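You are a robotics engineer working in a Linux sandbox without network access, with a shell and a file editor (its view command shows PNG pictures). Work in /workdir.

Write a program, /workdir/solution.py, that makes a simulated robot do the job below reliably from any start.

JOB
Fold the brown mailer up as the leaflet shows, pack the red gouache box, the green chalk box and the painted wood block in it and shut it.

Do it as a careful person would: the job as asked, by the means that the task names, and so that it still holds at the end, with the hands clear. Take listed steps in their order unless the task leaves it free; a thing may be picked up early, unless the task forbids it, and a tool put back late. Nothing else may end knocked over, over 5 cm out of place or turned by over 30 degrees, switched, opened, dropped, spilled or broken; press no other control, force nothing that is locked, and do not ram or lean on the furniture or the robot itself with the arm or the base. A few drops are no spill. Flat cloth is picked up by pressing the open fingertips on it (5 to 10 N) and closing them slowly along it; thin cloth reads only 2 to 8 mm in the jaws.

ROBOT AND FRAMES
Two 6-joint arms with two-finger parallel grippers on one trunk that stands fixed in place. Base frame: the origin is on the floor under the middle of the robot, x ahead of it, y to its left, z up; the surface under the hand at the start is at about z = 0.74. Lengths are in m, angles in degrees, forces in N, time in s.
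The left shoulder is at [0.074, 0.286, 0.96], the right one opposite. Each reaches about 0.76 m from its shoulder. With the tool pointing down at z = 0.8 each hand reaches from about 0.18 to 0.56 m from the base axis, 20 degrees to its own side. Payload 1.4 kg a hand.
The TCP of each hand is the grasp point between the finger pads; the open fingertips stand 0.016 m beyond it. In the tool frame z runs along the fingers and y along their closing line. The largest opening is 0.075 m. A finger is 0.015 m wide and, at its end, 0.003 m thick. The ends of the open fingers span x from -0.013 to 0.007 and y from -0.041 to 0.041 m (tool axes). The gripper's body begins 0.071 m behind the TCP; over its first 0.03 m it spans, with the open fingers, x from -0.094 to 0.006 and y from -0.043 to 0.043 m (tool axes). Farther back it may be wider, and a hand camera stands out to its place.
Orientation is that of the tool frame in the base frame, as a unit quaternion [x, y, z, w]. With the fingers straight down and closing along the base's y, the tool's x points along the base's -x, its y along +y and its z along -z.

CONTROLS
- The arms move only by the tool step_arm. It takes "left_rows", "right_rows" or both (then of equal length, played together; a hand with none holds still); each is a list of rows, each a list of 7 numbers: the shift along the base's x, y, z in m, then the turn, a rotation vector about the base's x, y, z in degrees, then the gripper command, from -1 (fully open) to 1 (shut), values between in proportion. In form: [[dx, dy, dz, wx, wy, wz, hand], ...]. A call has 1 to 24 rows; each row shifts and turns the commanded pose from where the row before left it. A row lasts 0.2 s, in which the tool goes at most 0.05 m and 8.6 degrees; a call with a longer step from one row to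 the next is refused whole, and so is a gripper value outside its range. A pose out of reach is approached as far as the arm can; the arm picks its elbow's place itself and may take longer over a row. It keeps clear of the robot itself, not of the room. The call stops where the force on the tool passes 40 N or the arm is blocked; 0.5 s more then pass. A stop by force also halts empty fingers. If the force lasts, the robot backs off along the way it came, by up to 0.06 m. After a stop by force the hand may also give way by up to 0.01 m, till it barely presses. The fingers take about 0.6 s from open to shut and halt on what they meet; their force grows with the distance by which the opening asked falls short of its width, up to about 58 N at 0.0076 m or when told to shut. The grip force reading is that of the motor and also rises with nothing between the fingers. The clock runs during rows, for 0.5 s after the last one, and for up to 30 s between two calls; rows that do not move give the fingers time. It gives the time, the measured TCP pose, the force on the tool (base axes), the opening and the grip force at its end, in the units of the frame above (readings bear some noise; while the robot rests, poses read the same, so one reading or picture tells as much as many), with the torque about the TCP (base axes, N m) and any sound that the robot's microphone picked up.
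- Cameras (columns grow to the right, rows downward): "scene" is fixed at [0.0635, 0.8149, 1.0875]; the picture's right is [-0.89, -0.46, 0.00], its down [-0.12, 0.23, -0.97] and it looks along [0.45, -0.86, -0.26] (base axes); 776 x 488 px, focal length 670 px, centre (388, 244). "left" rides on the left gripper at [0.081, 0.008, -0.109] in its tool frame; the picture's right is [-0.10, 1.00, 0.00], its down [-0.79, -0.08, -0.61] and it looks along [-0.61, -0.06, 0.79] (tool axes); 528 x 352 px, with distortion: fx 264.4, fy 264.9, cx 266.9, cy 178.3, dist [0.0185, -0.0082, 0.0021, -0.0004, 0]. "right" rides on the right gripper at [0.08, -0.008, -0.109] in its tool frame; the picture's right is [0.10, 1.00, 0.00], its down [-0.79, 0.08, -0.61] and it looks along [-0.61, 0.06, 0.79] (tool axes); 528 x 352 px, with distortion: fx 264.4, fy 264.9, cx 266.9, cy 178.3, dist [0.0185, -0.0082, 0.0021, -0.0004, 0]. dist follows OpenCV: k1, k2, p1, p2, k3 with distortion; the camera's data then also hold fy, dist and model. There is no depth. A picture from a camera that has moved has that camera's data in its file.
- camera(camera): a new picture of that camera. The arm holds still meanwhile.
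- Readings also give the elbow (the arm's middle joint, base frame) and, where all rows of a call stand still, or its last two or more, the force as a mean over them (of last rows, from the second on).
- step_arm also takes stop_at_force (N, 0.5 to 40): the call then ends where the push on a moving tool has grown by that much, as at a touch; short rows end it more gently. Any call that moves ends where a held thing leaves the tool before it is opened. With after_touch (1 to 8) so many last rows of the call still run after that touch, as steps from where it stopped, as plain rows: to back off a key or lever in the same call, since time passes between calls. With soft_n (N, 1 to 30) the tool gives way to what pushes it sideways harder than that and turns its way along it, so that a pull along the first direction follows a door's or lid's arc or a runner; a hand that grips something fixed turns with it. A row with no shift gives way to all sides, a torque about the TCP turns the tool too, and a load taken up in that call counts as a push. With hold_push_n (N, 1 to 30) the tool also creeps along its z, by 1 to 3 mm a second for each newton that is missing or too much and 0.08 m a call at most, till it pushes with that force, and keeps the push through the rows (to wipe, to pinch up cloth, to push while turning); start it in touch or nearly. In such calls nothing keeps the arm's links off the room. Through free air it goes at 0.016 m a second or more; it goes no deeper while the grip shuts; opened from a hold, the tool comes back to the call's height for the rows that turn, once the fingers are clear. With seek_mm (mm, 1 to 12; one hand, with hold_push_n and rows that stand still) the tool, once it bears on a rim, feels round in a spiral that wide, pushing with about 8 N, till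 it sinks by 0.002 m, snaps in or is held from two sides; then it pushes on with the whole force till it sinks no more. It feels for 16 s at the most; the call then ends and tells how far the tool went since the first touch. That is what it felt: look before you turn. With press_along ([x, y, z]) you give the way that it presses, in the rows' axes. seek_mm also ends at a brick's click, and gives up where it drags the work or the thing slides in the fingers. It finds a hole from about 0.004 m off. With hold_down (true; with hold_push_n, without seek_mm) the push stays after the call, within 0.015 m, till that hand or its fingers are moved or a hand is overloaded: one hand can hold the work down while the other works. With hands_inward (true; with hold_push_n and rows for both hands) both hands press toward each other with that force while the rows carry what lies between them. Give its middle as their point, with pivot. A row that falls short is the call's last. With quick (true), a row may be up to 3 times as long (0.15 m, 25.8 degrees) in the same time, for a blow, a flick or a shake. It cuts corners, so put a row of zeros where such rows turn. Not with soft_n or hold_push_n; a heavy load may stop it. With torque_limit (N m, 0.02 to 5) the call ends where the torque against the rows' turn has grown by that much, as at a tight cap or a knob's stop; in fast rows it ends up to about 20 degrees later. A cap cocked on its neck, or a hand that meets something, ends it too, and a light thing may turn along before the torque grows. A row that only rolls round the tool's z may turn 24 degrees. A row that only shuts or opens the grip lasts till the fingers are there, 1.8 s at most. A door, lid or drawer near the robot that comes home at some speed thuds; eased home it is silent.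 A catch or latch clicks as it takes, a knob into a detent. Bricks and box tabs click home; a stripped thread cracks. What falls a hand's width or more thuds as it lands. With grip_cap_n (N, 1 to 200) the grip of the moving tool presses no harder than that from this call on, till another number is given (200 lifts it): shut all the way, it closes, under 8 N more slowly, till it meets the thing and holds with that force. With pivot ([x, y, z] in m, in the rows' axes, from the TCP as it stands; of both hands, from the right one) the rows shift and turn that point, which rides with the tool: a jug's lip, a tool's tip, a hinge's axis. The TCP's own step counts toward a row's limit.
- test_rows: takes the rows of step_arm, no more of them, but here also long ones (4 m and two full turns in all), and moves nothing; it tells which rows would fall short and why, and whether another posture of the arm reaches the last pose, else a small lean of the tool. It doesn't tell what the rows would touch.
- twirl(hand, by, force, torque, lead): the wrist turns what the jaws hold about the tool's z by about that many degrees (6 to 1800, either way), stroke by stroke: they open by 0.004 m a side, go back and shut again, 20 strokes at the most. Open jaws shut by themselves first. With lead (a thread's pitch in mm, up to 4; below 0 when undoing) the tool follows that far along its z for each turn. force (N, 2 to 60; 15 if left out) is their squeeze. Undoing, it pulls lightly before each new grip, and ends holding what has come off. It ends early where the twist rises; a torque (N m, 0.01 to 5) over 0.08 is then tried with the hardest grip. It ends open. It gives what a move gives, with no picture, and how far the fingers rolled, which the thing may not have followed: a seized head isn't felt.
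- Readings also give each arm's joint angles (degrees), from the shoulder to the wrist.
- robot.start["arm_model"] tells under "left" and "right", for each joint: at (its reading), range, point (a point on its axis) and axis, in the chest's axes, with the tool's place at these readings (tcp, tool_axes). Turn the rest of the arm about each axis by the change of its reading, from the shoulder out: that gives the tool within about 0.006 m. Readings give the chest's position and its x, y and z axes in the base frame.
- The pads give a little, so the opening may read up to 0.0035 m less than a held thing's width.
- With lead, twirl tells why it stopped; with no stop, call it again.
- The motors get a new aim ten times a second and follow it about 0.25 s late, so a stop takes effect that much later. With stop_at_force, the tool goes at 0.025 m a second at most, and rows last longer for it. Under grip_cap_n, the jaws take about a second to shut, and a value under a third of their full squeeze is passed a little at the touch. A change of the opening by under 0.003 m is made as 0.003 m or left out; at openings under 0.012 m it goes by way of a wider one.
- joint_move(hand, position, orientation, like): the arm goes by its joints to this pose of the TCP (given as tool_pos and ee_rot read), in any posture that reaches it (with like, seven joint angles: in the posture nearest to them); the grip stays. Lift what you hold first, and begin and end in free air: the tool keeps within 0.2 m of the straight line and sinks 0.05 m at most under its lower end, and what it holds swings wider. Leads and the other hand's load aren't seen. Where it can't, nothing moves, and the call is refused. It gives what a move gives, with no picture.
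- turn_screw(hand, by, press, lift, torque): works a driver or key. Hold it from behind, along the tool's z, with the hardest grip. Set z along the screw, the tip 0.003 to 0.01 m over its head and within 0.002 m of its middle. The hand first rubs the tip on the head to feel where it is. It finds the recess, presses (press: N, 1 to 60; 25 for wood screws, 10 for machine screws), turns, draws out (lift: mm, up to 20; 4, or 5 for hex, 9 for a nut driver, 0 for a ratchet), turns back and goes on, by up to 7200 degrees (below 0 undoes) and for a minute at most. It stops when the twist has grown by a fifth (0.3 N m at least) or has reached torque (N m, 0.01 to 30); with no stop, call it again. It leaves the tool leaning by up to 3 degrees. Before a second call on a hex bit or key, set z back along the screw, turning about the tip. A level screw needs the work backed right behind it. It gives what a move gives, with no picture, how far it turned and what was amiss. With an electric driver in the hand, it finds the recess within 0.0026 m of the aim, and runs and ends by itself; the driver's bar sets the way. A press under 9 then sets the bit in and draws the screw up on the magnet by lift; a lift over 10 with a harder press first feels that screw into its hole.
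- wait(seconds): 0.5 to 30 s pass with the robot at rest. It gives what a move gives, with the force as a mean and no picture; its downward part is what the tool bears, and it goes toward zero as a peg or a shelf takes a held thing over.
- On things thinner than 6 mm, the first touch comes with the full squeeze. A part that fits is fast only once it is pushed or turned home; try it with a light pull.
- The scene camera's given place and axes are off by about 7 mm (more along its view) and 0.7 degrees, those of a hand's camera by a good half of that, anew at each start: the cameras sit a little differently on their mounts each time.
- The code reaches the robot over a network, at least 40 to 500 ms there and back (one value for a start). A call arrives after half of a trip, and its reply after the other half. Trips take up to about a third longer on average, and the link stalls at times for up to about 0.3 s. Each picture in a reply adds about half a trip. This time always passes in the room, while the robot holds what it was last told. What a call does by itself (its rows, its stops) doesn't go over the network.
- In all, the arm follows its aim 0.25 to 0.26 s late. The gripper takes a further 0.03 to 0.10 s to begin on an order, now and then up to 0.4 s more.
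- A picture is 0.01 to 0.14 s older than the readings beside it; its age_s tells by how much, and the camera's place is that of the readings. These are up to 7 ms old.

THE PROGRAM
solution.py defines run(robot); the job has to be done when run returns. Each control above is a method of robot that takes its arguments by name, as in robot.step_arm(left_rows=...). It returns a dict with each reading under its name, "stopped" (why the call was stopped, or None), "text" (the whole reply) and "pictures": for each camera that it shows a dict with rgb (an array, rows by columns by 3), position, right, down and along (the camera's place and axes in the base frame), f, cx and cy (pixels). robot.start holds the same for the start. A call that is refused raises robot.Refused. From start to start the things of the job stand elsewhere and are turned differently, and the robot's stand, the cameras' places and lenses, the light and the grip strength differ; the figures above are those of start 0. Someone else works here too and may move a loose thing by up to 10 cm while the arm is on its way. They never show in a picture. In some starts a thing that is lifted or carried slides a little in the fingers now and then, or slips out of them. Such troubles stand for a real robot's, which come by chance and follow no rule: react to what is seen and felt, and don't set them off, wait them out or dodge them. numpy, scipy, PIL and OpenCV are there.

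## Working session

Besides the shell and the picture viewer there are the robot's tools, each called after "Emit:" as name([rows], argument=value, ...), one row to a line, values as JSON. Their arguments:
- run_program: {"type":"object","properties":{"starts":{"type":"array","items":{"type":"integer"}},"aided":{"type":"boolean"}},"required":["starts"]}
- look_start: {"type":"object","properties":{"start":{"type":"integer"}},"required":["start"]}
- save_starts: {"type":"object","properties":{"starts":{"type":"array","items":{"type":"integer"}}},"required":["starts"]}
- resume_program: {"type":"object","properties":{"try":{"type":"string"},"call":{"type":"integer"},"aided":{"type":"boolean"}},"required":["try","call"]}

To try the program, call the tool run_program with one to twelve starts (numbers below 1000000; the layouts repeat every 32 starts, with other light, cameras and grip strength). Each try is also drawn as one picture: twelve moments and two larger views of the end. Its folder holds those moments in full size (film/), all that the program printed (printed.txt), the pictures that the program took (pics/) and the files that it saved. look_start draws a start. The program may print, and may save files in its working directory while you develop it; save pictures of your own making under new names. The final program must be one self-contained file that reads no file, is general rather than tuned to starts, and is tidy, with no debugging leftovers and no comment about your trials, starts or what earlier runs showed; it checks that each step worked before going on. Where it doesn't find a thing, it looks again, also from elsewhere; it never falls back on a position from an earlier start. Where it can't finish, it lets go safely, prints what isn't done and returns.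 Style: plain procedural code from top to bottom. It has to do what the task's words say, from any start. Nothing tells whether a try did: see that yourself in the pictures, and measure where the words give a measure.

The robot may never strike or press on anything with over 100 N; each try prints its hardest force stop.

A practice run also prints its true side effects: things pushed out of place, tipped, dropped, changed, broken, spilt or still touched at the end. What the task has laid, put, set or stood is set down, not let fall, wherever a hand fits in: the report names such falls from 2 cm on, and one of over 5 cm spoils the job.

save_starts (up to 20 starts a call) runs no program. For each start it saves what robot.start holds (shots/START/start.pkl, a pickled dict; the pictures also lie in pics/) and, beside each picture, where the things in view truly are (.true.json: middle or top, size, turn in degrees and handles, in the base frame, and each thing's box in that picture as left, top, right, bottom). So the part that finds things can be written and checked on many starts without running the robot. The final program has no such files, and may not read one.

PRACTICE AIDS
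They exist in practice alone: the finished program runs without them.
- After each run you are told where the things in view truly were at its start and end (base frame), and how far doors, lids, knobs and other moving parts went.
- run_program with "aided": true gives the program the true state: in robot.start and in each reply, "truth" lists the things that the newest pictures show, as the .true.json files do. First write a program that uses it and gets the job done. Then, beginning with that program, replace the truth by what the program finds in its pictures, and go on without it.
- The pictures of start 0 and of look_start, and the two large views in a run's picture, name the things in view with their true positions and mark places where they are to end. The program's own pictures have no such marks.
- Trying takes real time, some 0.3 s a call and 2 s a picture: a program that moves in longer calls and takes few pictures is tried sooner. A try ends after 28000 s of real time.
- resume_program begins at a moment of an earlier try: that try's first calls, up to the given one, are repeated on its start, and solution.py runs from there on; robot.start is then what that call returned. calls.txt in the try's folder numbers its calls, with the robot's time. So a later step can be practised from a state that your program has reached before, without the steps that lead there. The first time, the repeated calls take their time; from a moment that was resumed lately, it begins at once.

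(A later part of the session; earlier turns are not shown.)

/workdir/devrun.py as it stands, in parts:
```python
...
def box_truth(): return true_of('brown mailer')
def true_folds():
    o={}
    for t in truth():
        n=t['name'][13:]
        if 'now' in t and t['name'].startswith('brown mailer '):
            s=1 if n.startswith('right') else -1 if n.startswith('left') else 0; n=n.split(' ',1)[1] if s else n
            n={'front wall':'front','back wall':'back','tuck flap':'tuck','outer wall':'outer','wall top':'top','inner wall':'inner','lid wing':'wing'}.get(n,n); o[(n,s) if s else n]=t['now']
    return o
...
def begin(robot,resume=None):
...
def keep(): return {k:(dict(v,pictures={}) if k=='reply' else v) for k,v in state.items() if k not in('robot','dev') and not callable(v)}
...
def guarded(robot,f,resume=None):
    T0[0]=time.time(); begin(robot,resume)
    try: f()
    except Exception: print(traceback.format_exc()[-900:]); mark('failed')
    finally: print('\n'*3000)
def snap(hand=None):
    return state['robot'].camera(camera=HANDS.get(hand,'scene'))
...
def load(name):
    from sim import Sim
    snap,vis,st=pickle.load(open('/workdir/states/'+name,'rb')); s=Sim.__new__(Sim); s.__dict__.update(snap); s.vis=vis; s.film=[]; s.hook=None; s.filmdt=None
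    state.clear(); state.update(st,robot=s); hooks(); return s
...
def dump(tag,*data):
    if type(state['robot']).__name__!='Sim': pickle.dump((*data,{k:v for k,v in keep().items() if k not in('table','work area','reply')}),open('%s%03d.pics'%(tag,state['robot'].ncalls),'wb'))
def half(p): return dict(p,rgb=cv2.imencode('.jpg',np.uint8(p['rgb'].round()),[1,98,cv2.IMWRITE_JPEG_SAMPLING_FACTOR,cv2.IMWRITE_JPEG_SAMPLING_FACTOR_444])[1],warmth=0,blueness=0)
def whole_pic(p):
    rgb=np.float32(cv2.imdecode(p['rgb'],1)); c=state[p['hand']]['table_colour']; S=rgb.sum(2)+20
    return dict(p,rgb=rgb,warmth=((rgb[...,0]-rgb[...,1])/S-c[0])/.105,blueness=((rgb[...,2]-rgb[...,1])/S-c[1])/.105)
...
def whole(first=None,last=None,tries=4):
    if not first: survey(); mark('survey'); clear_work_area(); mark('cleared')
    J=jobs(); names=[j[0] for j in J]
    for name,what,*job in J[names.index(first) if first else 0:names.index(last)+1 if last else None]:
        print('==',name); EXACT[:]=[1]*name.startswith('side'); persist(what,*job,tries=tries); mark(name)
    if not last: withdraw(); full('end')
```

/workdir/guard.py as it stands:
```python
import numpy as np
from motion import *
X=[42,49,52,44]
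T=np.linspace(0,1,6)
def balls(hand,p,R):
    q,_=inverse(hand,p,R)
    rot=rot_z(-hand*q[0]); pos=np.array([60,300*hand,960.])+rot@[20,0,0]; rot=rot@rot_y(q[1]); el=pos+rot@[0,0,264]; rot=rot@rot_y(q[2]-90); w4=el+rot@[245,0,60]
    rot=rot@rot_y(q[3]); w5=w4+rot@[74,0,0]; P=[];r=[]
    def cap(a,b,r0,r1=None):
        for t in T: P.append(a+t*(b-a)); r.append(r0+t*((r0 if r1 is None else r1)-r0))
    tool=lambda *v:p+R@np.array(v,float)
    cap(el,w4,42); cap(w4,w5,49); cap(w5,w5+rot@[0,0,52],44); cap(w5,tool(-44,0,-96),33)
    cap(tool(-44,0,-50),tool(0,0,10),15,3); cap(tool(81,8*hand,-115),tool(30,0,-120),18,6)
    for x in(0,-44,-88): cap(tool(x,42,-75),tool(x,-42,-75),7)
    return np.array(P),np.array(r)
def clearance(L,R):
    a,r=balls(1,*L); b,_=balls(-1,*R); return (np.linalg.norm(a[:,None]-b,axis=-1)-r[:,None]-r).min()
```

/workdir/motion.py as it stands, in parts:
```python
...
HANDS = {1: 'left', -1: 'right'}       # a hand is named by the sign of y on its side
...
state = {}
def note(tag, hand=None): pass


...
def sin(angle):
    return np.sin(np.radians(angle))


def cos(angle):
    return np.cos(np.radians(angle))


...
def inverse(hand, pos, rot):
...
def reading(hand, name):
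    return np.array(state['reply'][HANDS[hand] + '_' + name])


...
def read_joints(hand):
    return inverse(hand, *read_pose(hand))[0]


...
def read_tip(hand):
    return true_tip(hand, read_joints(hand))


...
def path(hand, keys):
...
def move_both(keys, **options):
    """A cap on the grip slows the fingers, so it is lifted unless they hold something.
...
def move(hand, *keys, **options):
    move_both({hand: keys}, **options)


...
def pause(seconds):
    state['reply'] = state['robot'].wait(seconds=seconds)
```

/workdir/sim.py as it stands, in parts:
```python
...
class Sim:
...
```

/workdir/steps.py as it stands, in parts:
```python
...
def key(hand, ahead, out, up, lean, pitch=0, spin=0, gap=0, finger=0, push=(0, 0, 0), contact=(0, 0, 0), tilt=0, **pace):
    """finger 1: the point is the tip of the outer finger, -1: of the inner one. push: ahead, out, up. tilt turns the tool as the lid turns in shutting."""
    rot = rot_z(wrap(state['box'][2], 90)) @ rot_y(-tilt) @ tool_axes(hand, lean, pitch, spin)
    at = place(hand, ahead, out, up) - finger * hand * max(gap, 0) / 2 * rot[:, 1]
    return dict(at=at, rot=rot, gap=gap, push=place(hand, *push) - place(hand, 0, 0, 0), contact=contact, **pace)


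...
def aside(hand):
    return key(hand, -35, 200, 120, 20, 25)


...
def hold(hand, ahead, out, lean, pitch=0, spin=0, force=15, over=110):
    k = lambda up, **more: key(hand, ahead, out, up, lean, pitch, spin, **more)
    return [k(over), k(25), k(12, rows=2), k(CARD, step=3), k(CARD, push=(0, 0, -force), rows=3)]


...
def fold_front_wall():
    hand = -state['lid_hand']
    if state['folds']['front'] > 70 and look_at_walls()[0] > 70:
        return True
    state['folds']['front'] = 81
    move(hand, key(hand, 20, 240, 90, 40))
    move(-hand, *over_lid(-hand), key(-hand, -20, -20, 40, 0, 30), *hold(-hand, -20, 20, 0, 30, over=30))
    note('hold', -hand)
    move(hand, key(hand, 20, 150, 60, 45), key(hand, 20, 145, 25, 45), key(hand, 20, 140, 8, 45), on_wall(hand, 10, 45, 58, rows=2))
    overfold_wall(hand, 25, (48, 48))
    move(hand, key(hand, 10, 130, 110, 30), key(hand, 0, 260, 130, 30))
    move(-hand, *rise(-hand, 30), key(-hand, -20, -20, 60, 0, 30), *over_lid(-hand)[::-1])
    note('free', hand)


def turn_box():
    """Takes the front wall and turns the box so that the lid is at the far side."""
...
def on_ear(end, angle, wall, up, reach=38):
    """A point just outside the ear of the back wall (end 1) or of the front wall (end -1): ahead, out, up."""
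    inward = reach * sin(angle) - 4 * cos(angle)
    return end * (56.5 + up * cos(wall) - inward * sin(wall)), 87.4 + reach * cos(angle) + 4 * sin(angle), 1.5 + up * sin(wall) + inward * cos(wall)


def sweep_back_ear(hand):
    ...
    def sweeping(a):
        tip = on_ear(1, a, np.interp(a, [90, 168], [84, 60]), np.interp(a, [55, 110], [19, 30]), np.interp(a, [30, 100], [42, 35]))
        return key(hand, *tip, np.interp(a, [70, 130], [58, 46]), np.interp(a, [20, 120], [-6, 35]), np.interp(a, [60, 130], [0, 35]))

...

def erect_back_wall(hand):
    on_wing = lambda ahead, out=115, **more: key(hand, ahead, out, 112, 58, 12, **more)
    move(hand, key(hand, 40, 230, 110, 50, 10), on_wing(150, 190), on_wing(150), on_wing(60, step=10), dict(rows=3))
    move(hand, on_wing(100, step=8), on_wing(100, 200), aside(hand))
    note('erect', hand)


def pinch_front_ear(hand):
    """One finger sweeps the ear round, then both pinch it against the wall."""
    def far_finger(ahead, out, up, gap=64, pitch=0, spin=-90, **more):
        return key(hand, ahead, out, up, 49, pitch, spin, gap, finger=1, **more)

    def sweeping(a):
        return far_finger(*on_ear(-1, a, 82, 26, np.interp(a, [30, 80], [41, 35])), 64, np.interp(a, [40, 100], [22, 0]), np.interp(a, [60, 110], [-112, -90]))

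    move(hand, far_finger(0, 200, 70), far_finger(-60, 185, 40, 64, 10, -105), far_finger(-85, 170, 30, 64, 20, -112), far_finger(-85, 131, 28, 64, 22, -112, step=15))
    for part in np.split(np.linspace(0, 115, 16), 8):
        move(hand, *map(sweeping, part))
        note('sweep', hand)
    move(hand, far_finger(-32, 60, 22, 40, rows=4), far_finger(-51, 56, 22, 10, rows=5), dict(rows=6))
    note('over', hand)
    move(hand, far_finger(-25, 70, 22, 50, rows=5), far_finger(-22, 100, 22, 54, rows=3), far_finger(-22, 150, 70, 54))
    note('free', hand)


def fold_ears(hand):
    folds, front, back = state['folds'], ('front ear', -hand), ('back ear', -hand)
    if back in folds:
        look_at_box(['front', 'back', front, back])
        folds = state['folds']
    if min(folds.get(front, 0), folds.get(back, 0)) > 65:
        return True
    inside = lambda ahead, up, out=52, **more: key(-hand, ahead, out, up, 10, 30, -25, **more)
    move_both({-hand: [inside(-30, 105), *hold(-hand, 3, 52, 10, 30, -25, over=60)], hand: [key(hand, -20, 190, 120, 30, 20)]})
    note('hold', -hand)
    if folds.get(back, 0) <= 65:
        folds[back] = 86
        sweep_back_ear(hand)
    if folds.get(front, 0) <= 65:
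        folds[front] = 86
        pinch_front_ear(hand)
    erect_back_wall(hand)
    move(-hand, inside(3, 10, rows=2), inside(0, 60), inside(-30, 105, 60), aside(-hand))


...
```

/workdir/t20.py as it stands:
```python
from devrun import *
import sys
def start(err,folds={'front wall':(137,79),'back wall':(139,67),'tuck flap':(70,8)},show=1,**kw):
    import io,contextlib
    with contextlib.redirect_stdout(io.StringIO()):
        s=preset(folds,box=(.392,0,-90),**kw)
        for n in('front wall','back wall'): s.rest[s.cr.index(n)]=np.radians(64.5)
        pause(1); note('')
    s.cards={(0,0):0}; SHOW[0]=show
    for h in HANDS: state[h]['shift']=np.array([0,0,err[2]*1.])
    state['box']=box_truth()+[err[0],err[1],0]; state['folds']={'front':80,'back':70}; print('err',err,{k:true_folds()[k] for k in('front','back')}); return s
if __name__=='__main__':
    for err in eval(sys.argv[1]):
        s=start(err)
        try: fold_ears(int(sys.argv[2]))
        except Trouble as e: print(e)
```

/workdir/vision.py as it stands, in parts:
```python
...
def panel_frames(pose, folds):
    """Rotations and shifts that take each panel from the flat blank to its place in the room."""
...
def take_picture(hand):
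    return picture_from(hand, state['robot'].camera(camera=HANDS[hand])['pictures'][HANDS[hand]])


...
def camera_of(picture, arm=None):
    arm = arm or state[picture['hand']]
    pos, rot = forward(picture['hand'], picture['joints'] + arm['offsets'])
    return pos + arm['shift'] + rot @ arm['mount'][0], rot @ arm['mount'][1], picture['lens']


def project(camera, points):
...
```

```bash
cd /workdir; python3 - <<'E'
s=open('steps.py').read()
a=s.index('def pinch_front_ear'); b=s.index('def fold_ears')
s=s[:a]+'''def pinch_front_ear(hand):
    """One finger sweeps the ear round, then both pinch it against the wall."""
    def far_finger(ahead, out, up, gap, pitch=0, spin=-90, **more):
        return key(hand, ahead, out, up, 49, pitch, spin, gap, finger=1, **more)

    sweeping = lambda a, *pose, **pace: far_finger(*on_ear(-1, a, 82, 24, np.interp(a, [30, 70], [41, 33])), *pose, **pace)
    move(hand, far_finger(0, 190, 70, 0, 0), far_finger(-65, 165, 35, 0, 5, -100), far_finger(-85, 150, 28, 0, 10, -112), far_finger(-85, 131, 26, 0, 15, -112, step=15),
         *[sweeping(a, 0, 20, -112) for a in np.linspace(0, 56, 8)])
    note('sweep', hand)
    move(hand, sweeping(56, 0))
    note('turn', hand)
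    move(hand, sweeping(56, 60, rows=10))
    note('open', hand)
    for part in np.split(np.linspace(62, 115, 9), 3):
        move(hand, *[sweeping(a, 60) for a in part])
        note('sweep', hand)
    move(hand, far_finger(-32, 60, 22, 40, rows=4), far_finger(-51, 56, 22, 10, rows=5), dict(rows=6))
    note('over', hand)
    move(hand, far_finger(-25, 70, 22, 50, rows=5), far_finger(-22, 100, 22, 54, rows=3), far_finger(-22, 150, 70, 54))
    note('free', hand)


'''+s[b:]
s=s.replace("""    note('hold', -hand)
    if folds.get(back, 0) <= 65:
""","""    note('hold', -hand)
    if folds['back'] < 73:
        erect_back_wall(hand)
    if folds.get(back, 0) <= 65:
""").replace("""on_wing(100, 200), aside(hand))
""","""on_wing(100, 200), aside(hand))
    state['folds']['back'] = 79
""")
open('steps.py','w').write(s)
E
time python3 t20.py "[(0,0,0),(5,-5,4)]" 1 | cut -c8-200
```

```text
 0, 0) {'front': 79.0, 'back': 67.8}
 hold   r e(0,1,3) w0 F(-6,2,31) g0  {rf1|base 16 rf-1|base 16} <>
 erect  l e(0,-2,1) w0 F(0,0,0) g0 B=78 lW=2  {lf-1|lW 1 rf-1|Lid 1} <>
 sweep  l e(0,1,1) w0 F(0,0,0) g0 lbe=41 box(1,1,0)  {} <>
 sweep  l e(-2,0,-1) w0 F(0,0,0) g0 B=76 lbe=80  {} <>
 sweep  l e(-3,0,-2) w1 F(-1,0,0) g0 B=63 lbe=113  {} <>
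 sweep  l e(-2,-2,1) w1 F(-1,0,2) g0 B=47 lbe=144  {} <>
 dwelt  l e(2,1,-1) w1 F(0,0,1) g0 lbe=145 box(2,2,0)  {} <>
 free   l e(2,2,2) w1 F(0,0,0) g0 B=51 lbe=89  {lf1|lbe 1} <>
 sweep  l e(-1,4,-2) w1 F(0,1,0) g0 lfe=51  {lf1|lfe 1 lf-1|lfe 1} <>
 turn   l e(1,2,-1) w0 F(0,0,0) g0 F=84 lfe=61  {lf1|lfe 2 lf-1|lfe 2} <>
 open   l e(1,1,0) w0 F(0,1,0) g60 F=80 lfe=65 box(3,3,0)  {lf1|lfe 2} <>
 sweep  l e(2,1,0) w1 F(0,1,1) g60 lfe=82  {lf1|lfe 1} <>
 sweep  l e(3,2,0) w1 F(0,1,0) g60 lfe=98  {lf1|lfe 1} <>
 sweep  l e(3,2,0) w1 F(0,1,0) g60 lfe=117  {lf1|lfe 2} <>
 over   l e(3,0,0) w1 F(0,0,1) g10 F=86 lfe=173  {lf1|lfe 2 lf-1|F 3} <>
 free   l e(4,1,3) w1 F(0,0,0) g54 F=78 lfe=103  {lf1|lfe 1 lf-1|F 1} <>
 erect  l e(0,-2,1) w0 F(0,0,0) g0 B=45 lW=21 box(6,3,-2)  {lf1|lW 6 lf-1|lW 6} <>
 -5, 4) {'front': 79.0, 'back': 67.8}
 hold   r e(-1,1,7) w0 F(-8,4,35) g0 box(-5,5,0)  {rf1|base 18 rf-1|base 18} <>
 erect  l e(0,-2,1) w0 F(0,0,0) g0 B=78 lW=2 box(-4,6,0)  {lf-1|lW 2 rf-1|Lid 2} <>
 sweep  l e(1,0,2) w0 F(0,0,0) g0 lbe=40  {} <>
 sweep  l e(-3,1,-1) w0 F(-1,1,0) g0 B=76 lbe=86  {} <>
 sweep  l e(-3,1,-3) w1 F(0,0,0) g0 B=64 lbe=122 box(-3,7,0)  {lf1|lbe 1} <>
 sweep  l e(-2,0,-2) w1 F(-1,0,0) g0 B=52 lbe=159  {} <>
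 dwelt  l e(2,-1,1) w0 F(0,0,1) g0 lbe=160  {} <>
 free   l e(2,2,2) w1 F(0,0,0) g0 lbe=99 box(-2,8,0)  {} <>
 sweep  l e(-2,3,-3) w1 F(0,2,1) g0 F=81 lfe=65  {lf1|lfe 1 lf-1|lfe 1} <>
 turn   l e(1,2,-1) w0 F(0,1,1) g0 lfe=74 box(-1,9,0)  {lf1|lfe 2} <>
 open   l e(1,1,0) w0 F(0,1,-1) g60 F=77 lfe=77  {lf1|lfe 2} <>
 sweep  l e(2,1,0) w0 F(0,1,1) g60 lfe=92  {lf1|lfe 1} <>
 sweep  l e(2,2,-1) w1 F(0,1,0) g60 lfe=107  {lf1|lfe 1} <>
 sweep  l e(2,2,-1) w1 F(0,1,0) g60 lfe=123  {lf1|lfe 1} <>
 over   l e(2,0,-1) w1 F(1,0,-1) g10 F=89 lfe=171  {lf1|lfe 2 lf-1|F 3} <>
 free   l e(4,1,3) w1 F(0,0,0) g54 F=78 lfe=102 box(0,10,0)  {lf1|lfe 1} <>
 erect  l e(0,-2,1) w0 F(0,0,0) g0 B=78 Lid=2 lW=5 box(2,11,-1)  {lf-1|lW 15 rf-1|Lid 1} <>
real	0m43.737s
user	0m43.752s
sys	0m0.091s
```

```bash
cd /workdir; python3 - <<'E'
s=open('steps.py').read()
a=s.index('def erect_back_wall'); b=s.index('def pinch_front_ear')
s=s[:a]+'''def erect_back_wall(hand):
    """A fingertip behind the lid's wing brings the back wall up again."""
    on_wing = lambda angle, out=115, **more: key(hand, 60 + 120 * cos(angle), out, 120 * sin(angle), 58, 12, **more)
    move(hand, key(hand, 40, 230, 100, 50, 10), on_wing(40, 190), *map(on_wing, range(40, 93, 4)), dict(rows=3))
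    move(hand, on_wing(68, step=8), on_wing(68, 200), aside(hand))
    state['folds']['back'] = 79
    note('erect', hand)


'''+s[b:]
s=s.replace("np.interp(a, [55, 110], [19, 30]), np.interp(a, [30, 100], [42, 35]))","np.interp(a, [50, 95, 115, 150], [19, 28, 28, 23]), np.interp(a, [30, 100], [42, 36]))")
open('steps.py','w').write(s)
E
time python3 t20.py "[(0,0,0)]" -1 | cut -c8-200 | grep -E "erect|free|dwelt"
cat > solution.py <<'E'
import sys; sys.path.insert(0,'/workdir')
from devrun import *
def run(robot): guarded(robot,lambda:whole('box',tries=1),('050_start0','front'))
E
```

```text
 erect  r e(0,-2,1) w0 F(0,0,0) g0 B=78 Lid=2 rW=3  {rf1|rW 3 lf1|Lid 2} <>
 dwelt  r e(-1,2,-5) w1 F(0,0,0) g0 rbe=152  {} <>
 free   r e(2,2,2) w1 F(0,0,0) g0 rbe=94 box(2,-2,0)  {} <>
 free   r e(4,1,3) w1 F(0,0,0) g54 F=78 rfe=103  {rf-1|rfe 1} <>
 erect  r e(0,-2,1) w0 F(0,0,0) g0 B=79 rW=4 box(4,-5,0)  {rf1|rW 5 lf1|Lid 2} <>
real	0m21.413s
user	0m21.550s
sys	0m0.052s
```

Emit:
resume_program(try="050_start0", call=122, aided=true)

```text
start 0: the program ran to its end; ended at 421 s after 55 calls; force stops 0; side effects: none; picture: runs/053_start0/film.png
truly, at the start (base frame, m): brown mailer middle [0.508, -0.066, 0.741], turned 19.0 degrees; red gouache box middle [0.404, -0.341, 0.748], turned 2.0 degrees; brown mailer inside top [0.507, -0.062, 0.743], turned 19.0 degrees; green chalk box middle [0.543, -0.325, 0.748], turned -10.0 degrees; painted wood block middle [0.441, 0.316, 0.748], turned -42.0 degrees; brown mailer left inner wall middle [0.319, -0.132, 0.741], turned to 0.0 degrees (shut 90.0, open 0.0); brown mailer left wall top middle [0.354, -0.12, 0.741], turned to 0.0 degrees (shut 90.0, open 0.0); brown mailer left lid wing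 middle [0.349, 0.07, 0.741], turned to 0.0 degrees (shut 90.0, open 0.0); brown mailer left outer wall middle [0.389, -0.107, 0.741], turned to -0.0 degrees (shut 90.0, open 0.0); brown mailer left front ear middle [0.431, -0.188, 0.741], turned to -0.0 degrees (shut 90.0, open 0.0); brown mailer left back ear middle [0.372, -0.018, 0.741], turned to 0.0 degrees (shut 90.0, open 0.0); brown mailer lid middle [0.448, 0.104, 0.741], turned to -0.0 degrees (shut 90.0, open 0.0); brown mailer tuck flap middle [0.42, 0.185, 0.741], turned to -0.0 degrees (shut 90.0, open 0.0); brown mailer back wall middle [0.478, 0.02, 0.741], turned to -0.0 degrees (shut 90.0, open 0.0); brown mailer front wall middle [0.538, -0.152, 0.741], turned to 0.0 degrees (shut 90.0, open 0.0); brown mailer right lid wing middle [0.548, 0.139, 0.741], turned to 0.0 degrees (shut 90.0, open 0.0)
truly, at the end (base frame, m): brown mailer middle [0.397, -0.003, 0.741], turned -92.0 degrees; red gouache box middle [0.403, -0.367, 0.748], turned 0.0 degrees; brown mailer inside top [0.401, -0.003, 0.743], turned -92.0 degrees; green chalk box middle [0.543, -0.325, 0.748], turned -10.0 degrees; painted wood block middle [0.414, 0.368, 0.748], turned 1.0 degrees; brown mailer right front ear middle [0.327, -0.113, 0.773], turned to -1.0 degrees (shut 90.0, open 0.0); brown mailer left inner wall middle [0.404, 0.197, 0.742], turned to 0.0 degrees (shut 90.0, open 0.0); brown mailer right inner wall middle [0.389, -0.204, 0.742], turned to -0.0 degrees (shut 90.0, open 0.0); brown mailer right wall top middle [0.391, -0.166, 0.742], turned to 0.0 degrees (shut 90.0, open 0.0); brown mailer left wall top middle [0.403, 0.16, 0.742], turned to 0.1 degrees (shut 90.0, open 0.0); brown mailer left front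 ear middle [0.359, 0.084, 0.78], turned to 94.1 degrees (shut 90.0, open 0.0); brown mailer right outer wall middle [0.392, -0.129, 0.742], turned to 0.1 degrees (shut 90.0, open 0.0); brown mailer left outer wall middle [0.402, 0.122, 0.742], turned to 0.0 degrees (shut 90.0, open 0.0); brown mailer left lid wing middle [0.488, 0.099, 0.861], turned to 1.5 degrees (shut 90.0, open 0.0); brown mailer right lid wing middle [0.481, -0.112, 0.861], turned to 1.2 degrees (shut 90.0, open 0.0); brown mailer left back ear middle [0.46, 0.106, 0.775], turned to 13.6 degrees (shut 90.0, open 0.0)
truly, parts that move: brown mailer left inner wall turns from 90 (shut) to 0 (open) degrees: 0 at the start, 0 to 0 on the way, 0 at the end; brown mailer left wall top turns from 90 (shut) to 0 (open) degrees: 0 at the start, 0 to 0.1 on the way, 0.1 at the end; brown mailer left lid wing turns from 90 (shut) to 0 (open) degrees: 0 at the start, 0 to 7.4 on the way, 1.5 at the end; brown mailer left outer wall turns from 90 (shut) to 0 (open) degrees: -0 at the start, -0 to 0.2 on the way, 0 at the end; brown mailer left front ear turns from 90 (shut) to 0 (open) degrees: -0 at the start, -1 to 172 on the way, 94.1 at the end; brown mailer left back ear turns from 90 (shut) to 0 (open) degrees: 0 at the start, -1.3 to 38.4 on the way, 13.6 at the end; brown mailer lid turns from 90 (shut) to 0 (open) degrees: -0 at the start, -1.1 to 0.5 on the way, 0.5 at the end; brown mailer tuck flap turns from 90 (shut) to 0 (open) degrees: -0 at the start, -0 to 6.6 on the way, 6.6 at the end
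```

```bash
cd /workdir; ./last 150 | cut -c1-3,9-
```

```text
/wo/runs/053_start0
== 
125grip   l e(-1,5,1) w2 F(0,3,1) g2 F=90 B=71 box(-3,7,1)
127turned l e(3,-3,-1) w2 F(0,0,-1) g40 F=80 B=64 T=7 box(3,-2,-1)
133look   box(4,-3,0)
    agree 875/1 front 81/80 back 63/? err[-3.8  3.2  0. ] 
MAR call 133 real 104
== 1
134hold   r e(-7,1,-1) w2 F(-1,0,21) g0
137erect  l e(0,-3,4) w2 F(3,1,1) g0 B=75
139sweep  l e(-5,3,-4) w2 F(5,3,-1) g0 lbe=38
140sweep  l e(-8,2,-6) w2 F(2,0,-3) g0 lbe=15
141sweep  l e(-6,2,-5) w1 F(1,-1,-1) g0
142sweep  l e(-1,3,-1) w1 F(-1,1,2) g0 B=72
144dwelt  l e(2,0,2) w1 F(-1,1,1) g0 B=70
145free   l e(3,0,3) w1 F(3,0,-2) g0
147sweep  l e(-15,9,-13) w4 F(-2,2,2) g0 lfe=24 F=85
148turn   l e(-3,3,-4) w1 F(-3,1,1) g0 lfe=51
149open   l e(-3,4,-3) w1 F(2,2,-1) g60 F=83
150sweep  l e(-7,7,-6) w3 F(-3,1,2) g60 lfe=61
151sweep  l e(-9,10,-9) w4 F(-2,3,2) g60 lfe=73
152sweep  l e(-3,9,-7) w3 F(-1,2,2) g60 lfe=98 F=78
153over   l e(0,10,-5) w2 F(1,4,2) g9 lfe=172 F=85 box(7,-3,-1)
154free   l e(8,0,5) w2 F(-1,0,-1) g55 F=75 lfe=94
157erect  l e(-2,-3,1) w2 F(1,1,0) g0 B=75
164look   box(4,-3,0)
    agree 802/1 front 76/? back 75/? front ear-1 90/94 back ear-1 11/13 err[-4.1  3.1  0.1] 
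165hold   r e(-3,0,-1) w1 F(-3,1,23) g0
167sweep  l e(-8,2,-4) w2 F(3,3,-3) g0 lbe=38
168sweep  l e(-9,2,-5) w2 F(2,0,-2) g0 lbe=16
169sweep  l e(-7,2,-6) w1 F(2,0,-1) g0
170sweep  l e(1,3,-2) w1 F(-2,1,2) g0 lbe=14 B=70
172dwelt  l e(-1,0,-2) w1 F(-1,2,1) g0
173free   l e(3,3,2) w1 F(2,0,-1) g0
176erect  l e(-2,-2,2) w2 F(2,1,0) g0 B=75
Trak (most recent call last):
  F/workdir/devrun.py", line 82, in guarded
    f()
    ~^^
  Fsolution.py", line 3, in <lambda>
   run(robot): guarded(robot,lambda:whole('box',tries=1),('050_start0','front'))
                                    ~~~~~^^^^^^^^^^^^^^^
  F/workdir/devrun.py", line 166, in whole
   t('==',name); EXACT[:]=[1]*name.startswith('side'); persist(what,*job,tries=tries); mark(name)
                                                       ~~~~~~~^^^^^^^^^^^^^^^^^^^^^^^
  F/workdir/steps.py", line 72, in persist
   e Trouble(what)
motrouble: folding the left ears
MARled call 177 real 545
```

```bash
cd /workdir; cat > exp3.py <<'E'
from devrun import *
def go():
    turn_box(); turn_box(); hand=1
    inside = lambda ahead, up, out=52, **more: key(-hand, ahead, out, up, 10, 30, -25, **more)
    move_both({-hand: [inside(-30, 105), *hold(-hand, 3, 52, 10, 30, -25, over=60)], hand: [key(hand, -20, 190, 120, 30, 20)]})
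    erect_back_wall(hand)
    def sweeping(a):
        tip = on_ear(1, a, np.interp(a, [90, 168], [84, 60]), np.interp(a, [50, 95, 115, 150], [19, 28, 28, 23]), np.interp(a, [30, 100], [42, 36]))
        return key(hand, *tip, np.interp(a, [70, 130], [58, 46]), np.interp(a, [20, 120], [-6, 35]), np.interp(a, [60, 130], [0, 35]))
    move(hand, key(hand, 20, 220, 80, 50, 10), key(hand, 92, 190, 35, 58, 0), key(hand, 90, 130, 21, 58, -3, step=15))
    P=[]
    for a in (0,20,34,41,48,55,62):
        move(hand,sweeping(a)); note('a%d'%a,hand); P.append((a,half(take_picture(1)),read_tip(1),box_truth(),true_folds())); snap()
    pickle.dump((P,keep()),open('ear.pkl','wb'))
E
cat > solution.py <<'E'
import sys; sys.path.insert(0,'/workdir')
from exp3 import *
def run(robot): guarded(robot,go,('050_start0','front'))
E
python3 -c "import exp3"; cat sheet.py
```

```text
import sys,glob,cv2,numpy as np
d=sorted(glob.glob('/workdir/runs/*'))[-1] if len(sys.argv)<2 or sys.argv[1]=='-' else glob.glob('/workdir/runs/'+sys.argv[1]+'*')[0]
fs=[f for f in sorted(glob.glob(d+'/pics/*.png')) if '/000_' not in f]
if len(sys.argv)>2: fs=[f for f in fs if any(k in f.split('/')[-1] for k in sys.argv[2:])]
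ims=[]
for f in fs:
    im=cv2.imread(f)
    im=cv2.resize(im,(528,352),interpolation=cv2.INTER_AREA) if im.shape[1]!=528 else im
    cv2.putText(im,f.split('/')[-1][:-4],(4,16),0,0.55,(0,255,255),2); ims.append(im)
n=min(3,len(ims))
while len(ims)%n: ims.append(0*ims[0])
cv2.imwrite('/workdir/v/s.png',np.vstack([np.hstack(ims[i:i+n]) for i in range(0,len(ims),n)]))
```

Emit:
resume_program(try="050_start0", call=122, aided=true)

```text
start 0: the program ran to its end; ended at 334 s after 37 calls; force stops 0; side effects: order box is still touched; picture: runs/054_start0/film.png
truly, at the start (base frame, m): brown mailer middle [0.508, -0.066, 0.741], turned 19.0 degrees; red gouache box middle [0.404, -0.341, 0.748], turned 2.0 degrees; brown mailer inside top [0.507, -0.062, 0.743], turned 19.0 degrees; green chalk box middle [0.543, -0.325, 0.748], turned -10.0 degrees; painted wood block middle [0.441, 0.316, 0.748], turned -42.0 degrees; brown mailer left inner wall middle [0.319, -0.132, 0.741], turned to 0.0 degrees (shut 90.0, open 0.0); brown mailer left wall top middle [0.354, -0.12, 0.741], turned to 0.0 degrees (shut 90.0, open 0.0); brown mailer left lid wing middle [0.349, 0.07, 0.741], turned to 0.0 degrees (shut 90.0, open 0.0); brown mailer left outer wall middle [0.389, -0.107, 0.741], turned to -0.0 degrees (shut 90.0, open 0.0); brown mailer left front ear middle [0.431, -0.188, 0.741], turned to -0.0 degrees (shut 90.0, open 0.0); brown mailer left back ear middle [0.372, -0.018, 0.741], turned to 0.0 degrees (shut 90.0, open 0.0); brown mailer lid middle [0.448, 0.104, 0.741], turned to -0.0 degrees (shut 90.0, open 0.0); brown mailer tuck flap middle [0.42, 0.185, 0.741], turned to -0.0 degrees (shut 90.0, open 0.0); brown mailer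 back wall middle [0.478, 0.02, 0.741], turned to -0.0 degrees (shut 90.0, open 0.0); brown mailer front wall middle [0.538, -0.152, 0.741], turned to 0.0 degrees (shut 90.0, open 0.0); brown mailer right lid wing middle [0.548, 0.139, 0.741], turned to 0.0 degrees (shut 90.0, open 0.0)
truly, at the end (base frame, m): brown mailer middle [0.396, -0.002, 0.741], turned -91.0 degrees; red gouache box middle [0.403, -0.367, 0.748], turned 0.0 degrees; brown mailer inside top [0.4, -0.002, 0.743], turned -91.0 degrees; green chalk box middle [0.543, -0.325, 0.748], turned -10.0 degrees; painted wood block middle [0.414, 0.368, 0.748], turned 1.0 degrees; brown mailer left outer wall middle [0.399, 0.124, 0.741], turned to -0.0 degrees (shut 90.0, open 0.0); brown mailer left back ear middle [0.459, 0.109, 0.775], turned to 10.5 degrees (shut 90.0, open 0.0); brown mailer left wall top middle [0.399, 0.162, 0.742], turned to 0.1 degrees (shut 90.0, open 0.0); brown mailer right outer wall middle [0.394, -0.127, 0.742], turned to 0.3 degrees (shut 90.0, open 0.0); brown mailer front wall middle [0.334, 0.0, 0.775], turned to 79.7 degrees (shut 90.0, open 0.0); brown mailer left inner wall middle [0.4, 0.199, 0.742], turned to 0.0 degrees (shut 90.0, open 0.0); brown mailer right front ear middle [0.331, -0.113, 0.774], turned to -1.0 degrees (shut 90.0, open 0.0); brown mailer left front ear middle [0.336, 0.112, 0.774], turned to -1.0 degrees (shut 90.0, open 0.0); brown mailer back wall middle [0.462, -0.003, 0.775], turned to 74.9 degrees (shut 90.0, open 0.0); brown mailer right back ear middle [0.46, -0.115, 0.773], turned to -1.2 degrees (shut 90.0, open 0.0); brown mailer left lid wing middle [0.486, 0.102, 0.861], turned to 1.5 degrees (shut 90.0, open 0.0)
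truly, parts that move: brown mailer left inner wall turns from 90 (shut) to 0 (open) degrees: 0 at the start, 0 to 0 on the way, 0 at the end; brown mailer left wall top turns from 90 (shut) to 0 (open) degrees: 0 at the start, 0 to 0.1 on the way, 0.1 at the end; brown mailer left lid wing turns from 90 (shut) to 0 (open) degrees: 0 at the start, 0 to 3.7 on the way, 1.5 at the end; brown mailer left outer wall turns from 90 (shut) to 0 (open) degrees: -0 at the start, -0 to -0 on the way, -0 at the end; brown mailer left front ear turns from 90 (shut) to 0 (open) degrees: -0 at the start, -1 to -0 on the way, -1 at the end; brown mailer left back ear turns from 90 (shut) to 0 (open) degrees: 0 at the start, -1.3 to 24.5 on the way, 10.5 at the end; brown mailer lid turns from 90 (shut) to 0 (open) degrees: -0 at the start, -1.2 to 0.4 on the way, 0.4 at the end; brown mailer tuck flap turns from 90 (shut) to 0 (open) degrees: -0 at the start, -0 to 6.6 on the way, 6.6 at the end
```

```bash
cd /workdir; ./last 150 | tail -8; ls runs/054_start0/pics | grep png | tr '\n' ' '
```

```text
137 319 erect  l e(-2,-3,3) w2 F(3,1,0) g0 B=75
139 323 a0     l e(-5,2,-5) w1 F(4,0,-3) g0 lbe=13
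142 325 a20    l e(-1,3,-3) w1 F(5,1,-3) g0 lbe=24
145 327 a34    l e(-8,2,-2) w2 F(3,1,-3) g0 lbe=10
148 328 a41    l e(-7,2,-2) w2 F(3,1,-2) g0
151 330 a48    l e(-6,2,-4) w2 F(2,1,-2) g0
154 331 a55    l e(-8,3,-5) w2 F(3,1,-2) g0
157 333 a62    l e(-7,3,-5) w2 F(2,1,-2) g0
153_right.png 161_left.png 162_right.png 164_left.png 165_right.png 173_left.png 174_scene.png 176_left.png 177_scene.png 179_left.png 180_scene.png 182_left.png 183_scene.png 185_left.png 186_scene.png 188_left.png 189_scene.png 191_left.png 192_scene.png 
```

```bash
cd /workdir; python3 - <<'E'
import cv2,numpy as np,pickle
from devrun import *
P,st=pickle.load(open('runs/054_start0/ear.pkl','rb')); state.update(st)
rows=[]
for (a,p,tip,B,T),n in zip(P[:3],(173,176,179)):
    pic=whole_pic(p); im=cv2.imread('runs/054_start0/pics/%d_left.png'%n); cam=camera_of(pic)
    for c,rot,sh in zip(CORNERS,*panel_frames(state['box'],T)):
        cv2.polylines(im,[np.int32(8*project(cam,c@rot.T+sh).clip(-3000,3000))],True,(0,255,255),1,shift=3)
    sc=cv2.imread('runs/054_start0/pics/%d_scene.png'%(n+1))[190:366,230:494]
    rows.append(np.vstack([im,cv2.resize(sc,(528,352),interpolation=cv2.INTER_CUBIC)]))
cv2.imwrite('v/s.png',np.hstack(rows))
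E
```

```text
(no output)
```

View /workdir/v/s.png

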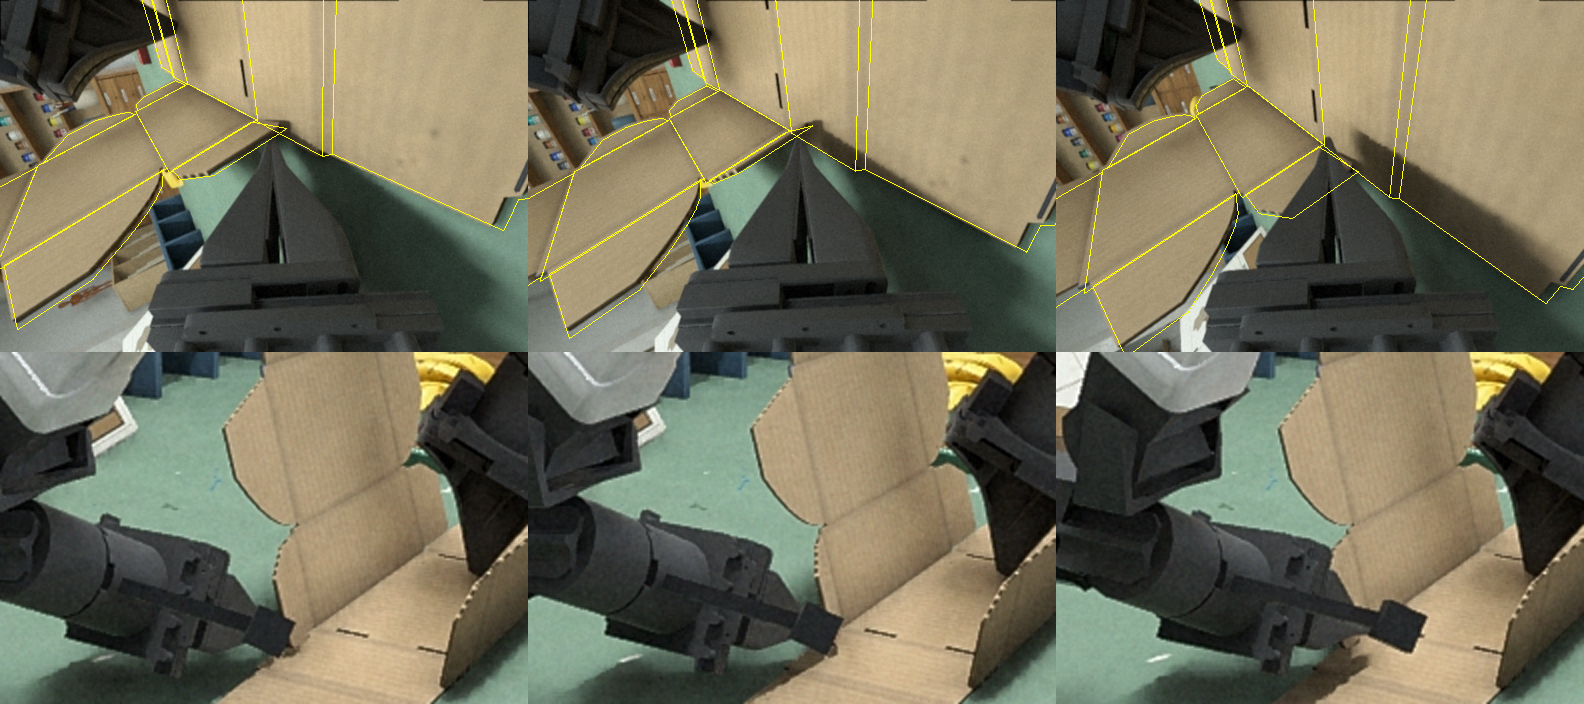

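```bash
cd /workdir; cat > exp4.py <<'E'
from devrun import *
def go():
    state['box']=np.array([392.,0,-90]); rng=np.random.default_rng(1); L=[]
    for i in range(16):
        while 1:
            v=np.array([rng.uniform(-20,110),rng.uniform(120,240),rng.uniform(110,170),rng.uniform(0,70),rng.uniform(-10,45),rng.uniform(-90,30)])
            vs=[v]+[v+rng.normal(0,[12,12,10,5,5,6]) for _ in range(2)]
            if all(inverse(1,k['at']-16*k['rot'][:,2],k['rot'])[1]>8 and (k['at']+k['rot']@[89,0,-136])[0]>200 and (k['at']+k['rot']@[-44,0,-200])[0]>205 for k in [key(1,*x) for x in vs]): break
        for j,x in enumerate(vs):
            move_both({h:[key(h,*x,step=35 if j==0 else 6)] for h in HANDS})
            R={h:read_joints(h) for h in HANDS}
            if j==2: pause(1)
            for h in HANDS: L.append((h,j,state[h]['joints'],state[h]['heading'],inverse(h,*state[h]['command'][:2])[0],R[h],read_joints(h),reading(h,'contact_force')))
    pickle.dump(L,open('fr.pkl','wb'))
E
cat > solution.py <<'E'
import sys; sys.path.insert(0,'/workdir')
from exp4 import *
def run(robot): guarded(robot,go)
E
cat dry.py | head -20; mkdir -p /tmp/d; cd /tmp/d; time python3 -c "
import sys; sys.path.insert(0,'/workdir')
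from exp4 import *
from sim import Sim
s=Sim(15,render=False); begin(s); go(); note('end')"
```

```text
"""run solution.py on the stand-in through the same wrapper"""
import sys,os,runpy; sys.path.insert(0,'/workdir')
from sim import Sim
n=int(sys.argv[1]); d='/tmp/dry%d'%n
os.makedirs(d,exist_ok=True); os.chdir(d)
import devrun
s=Sim(n,err=1,seed=n); s.cards={(0,0):0}; devrun.SHOW[0]=4
mark=devrun.mark
def both(name): mark(name); devrun.save('d%d_%s'%(n,name))
devrun.mark=both
runpy.run_path('/workdir/solution.py')['run'](s)
 65 102 end    box(8,-52,4)  {} <>
real	0m55.840s
user	0m53.831s
sys	0m0.105s
```

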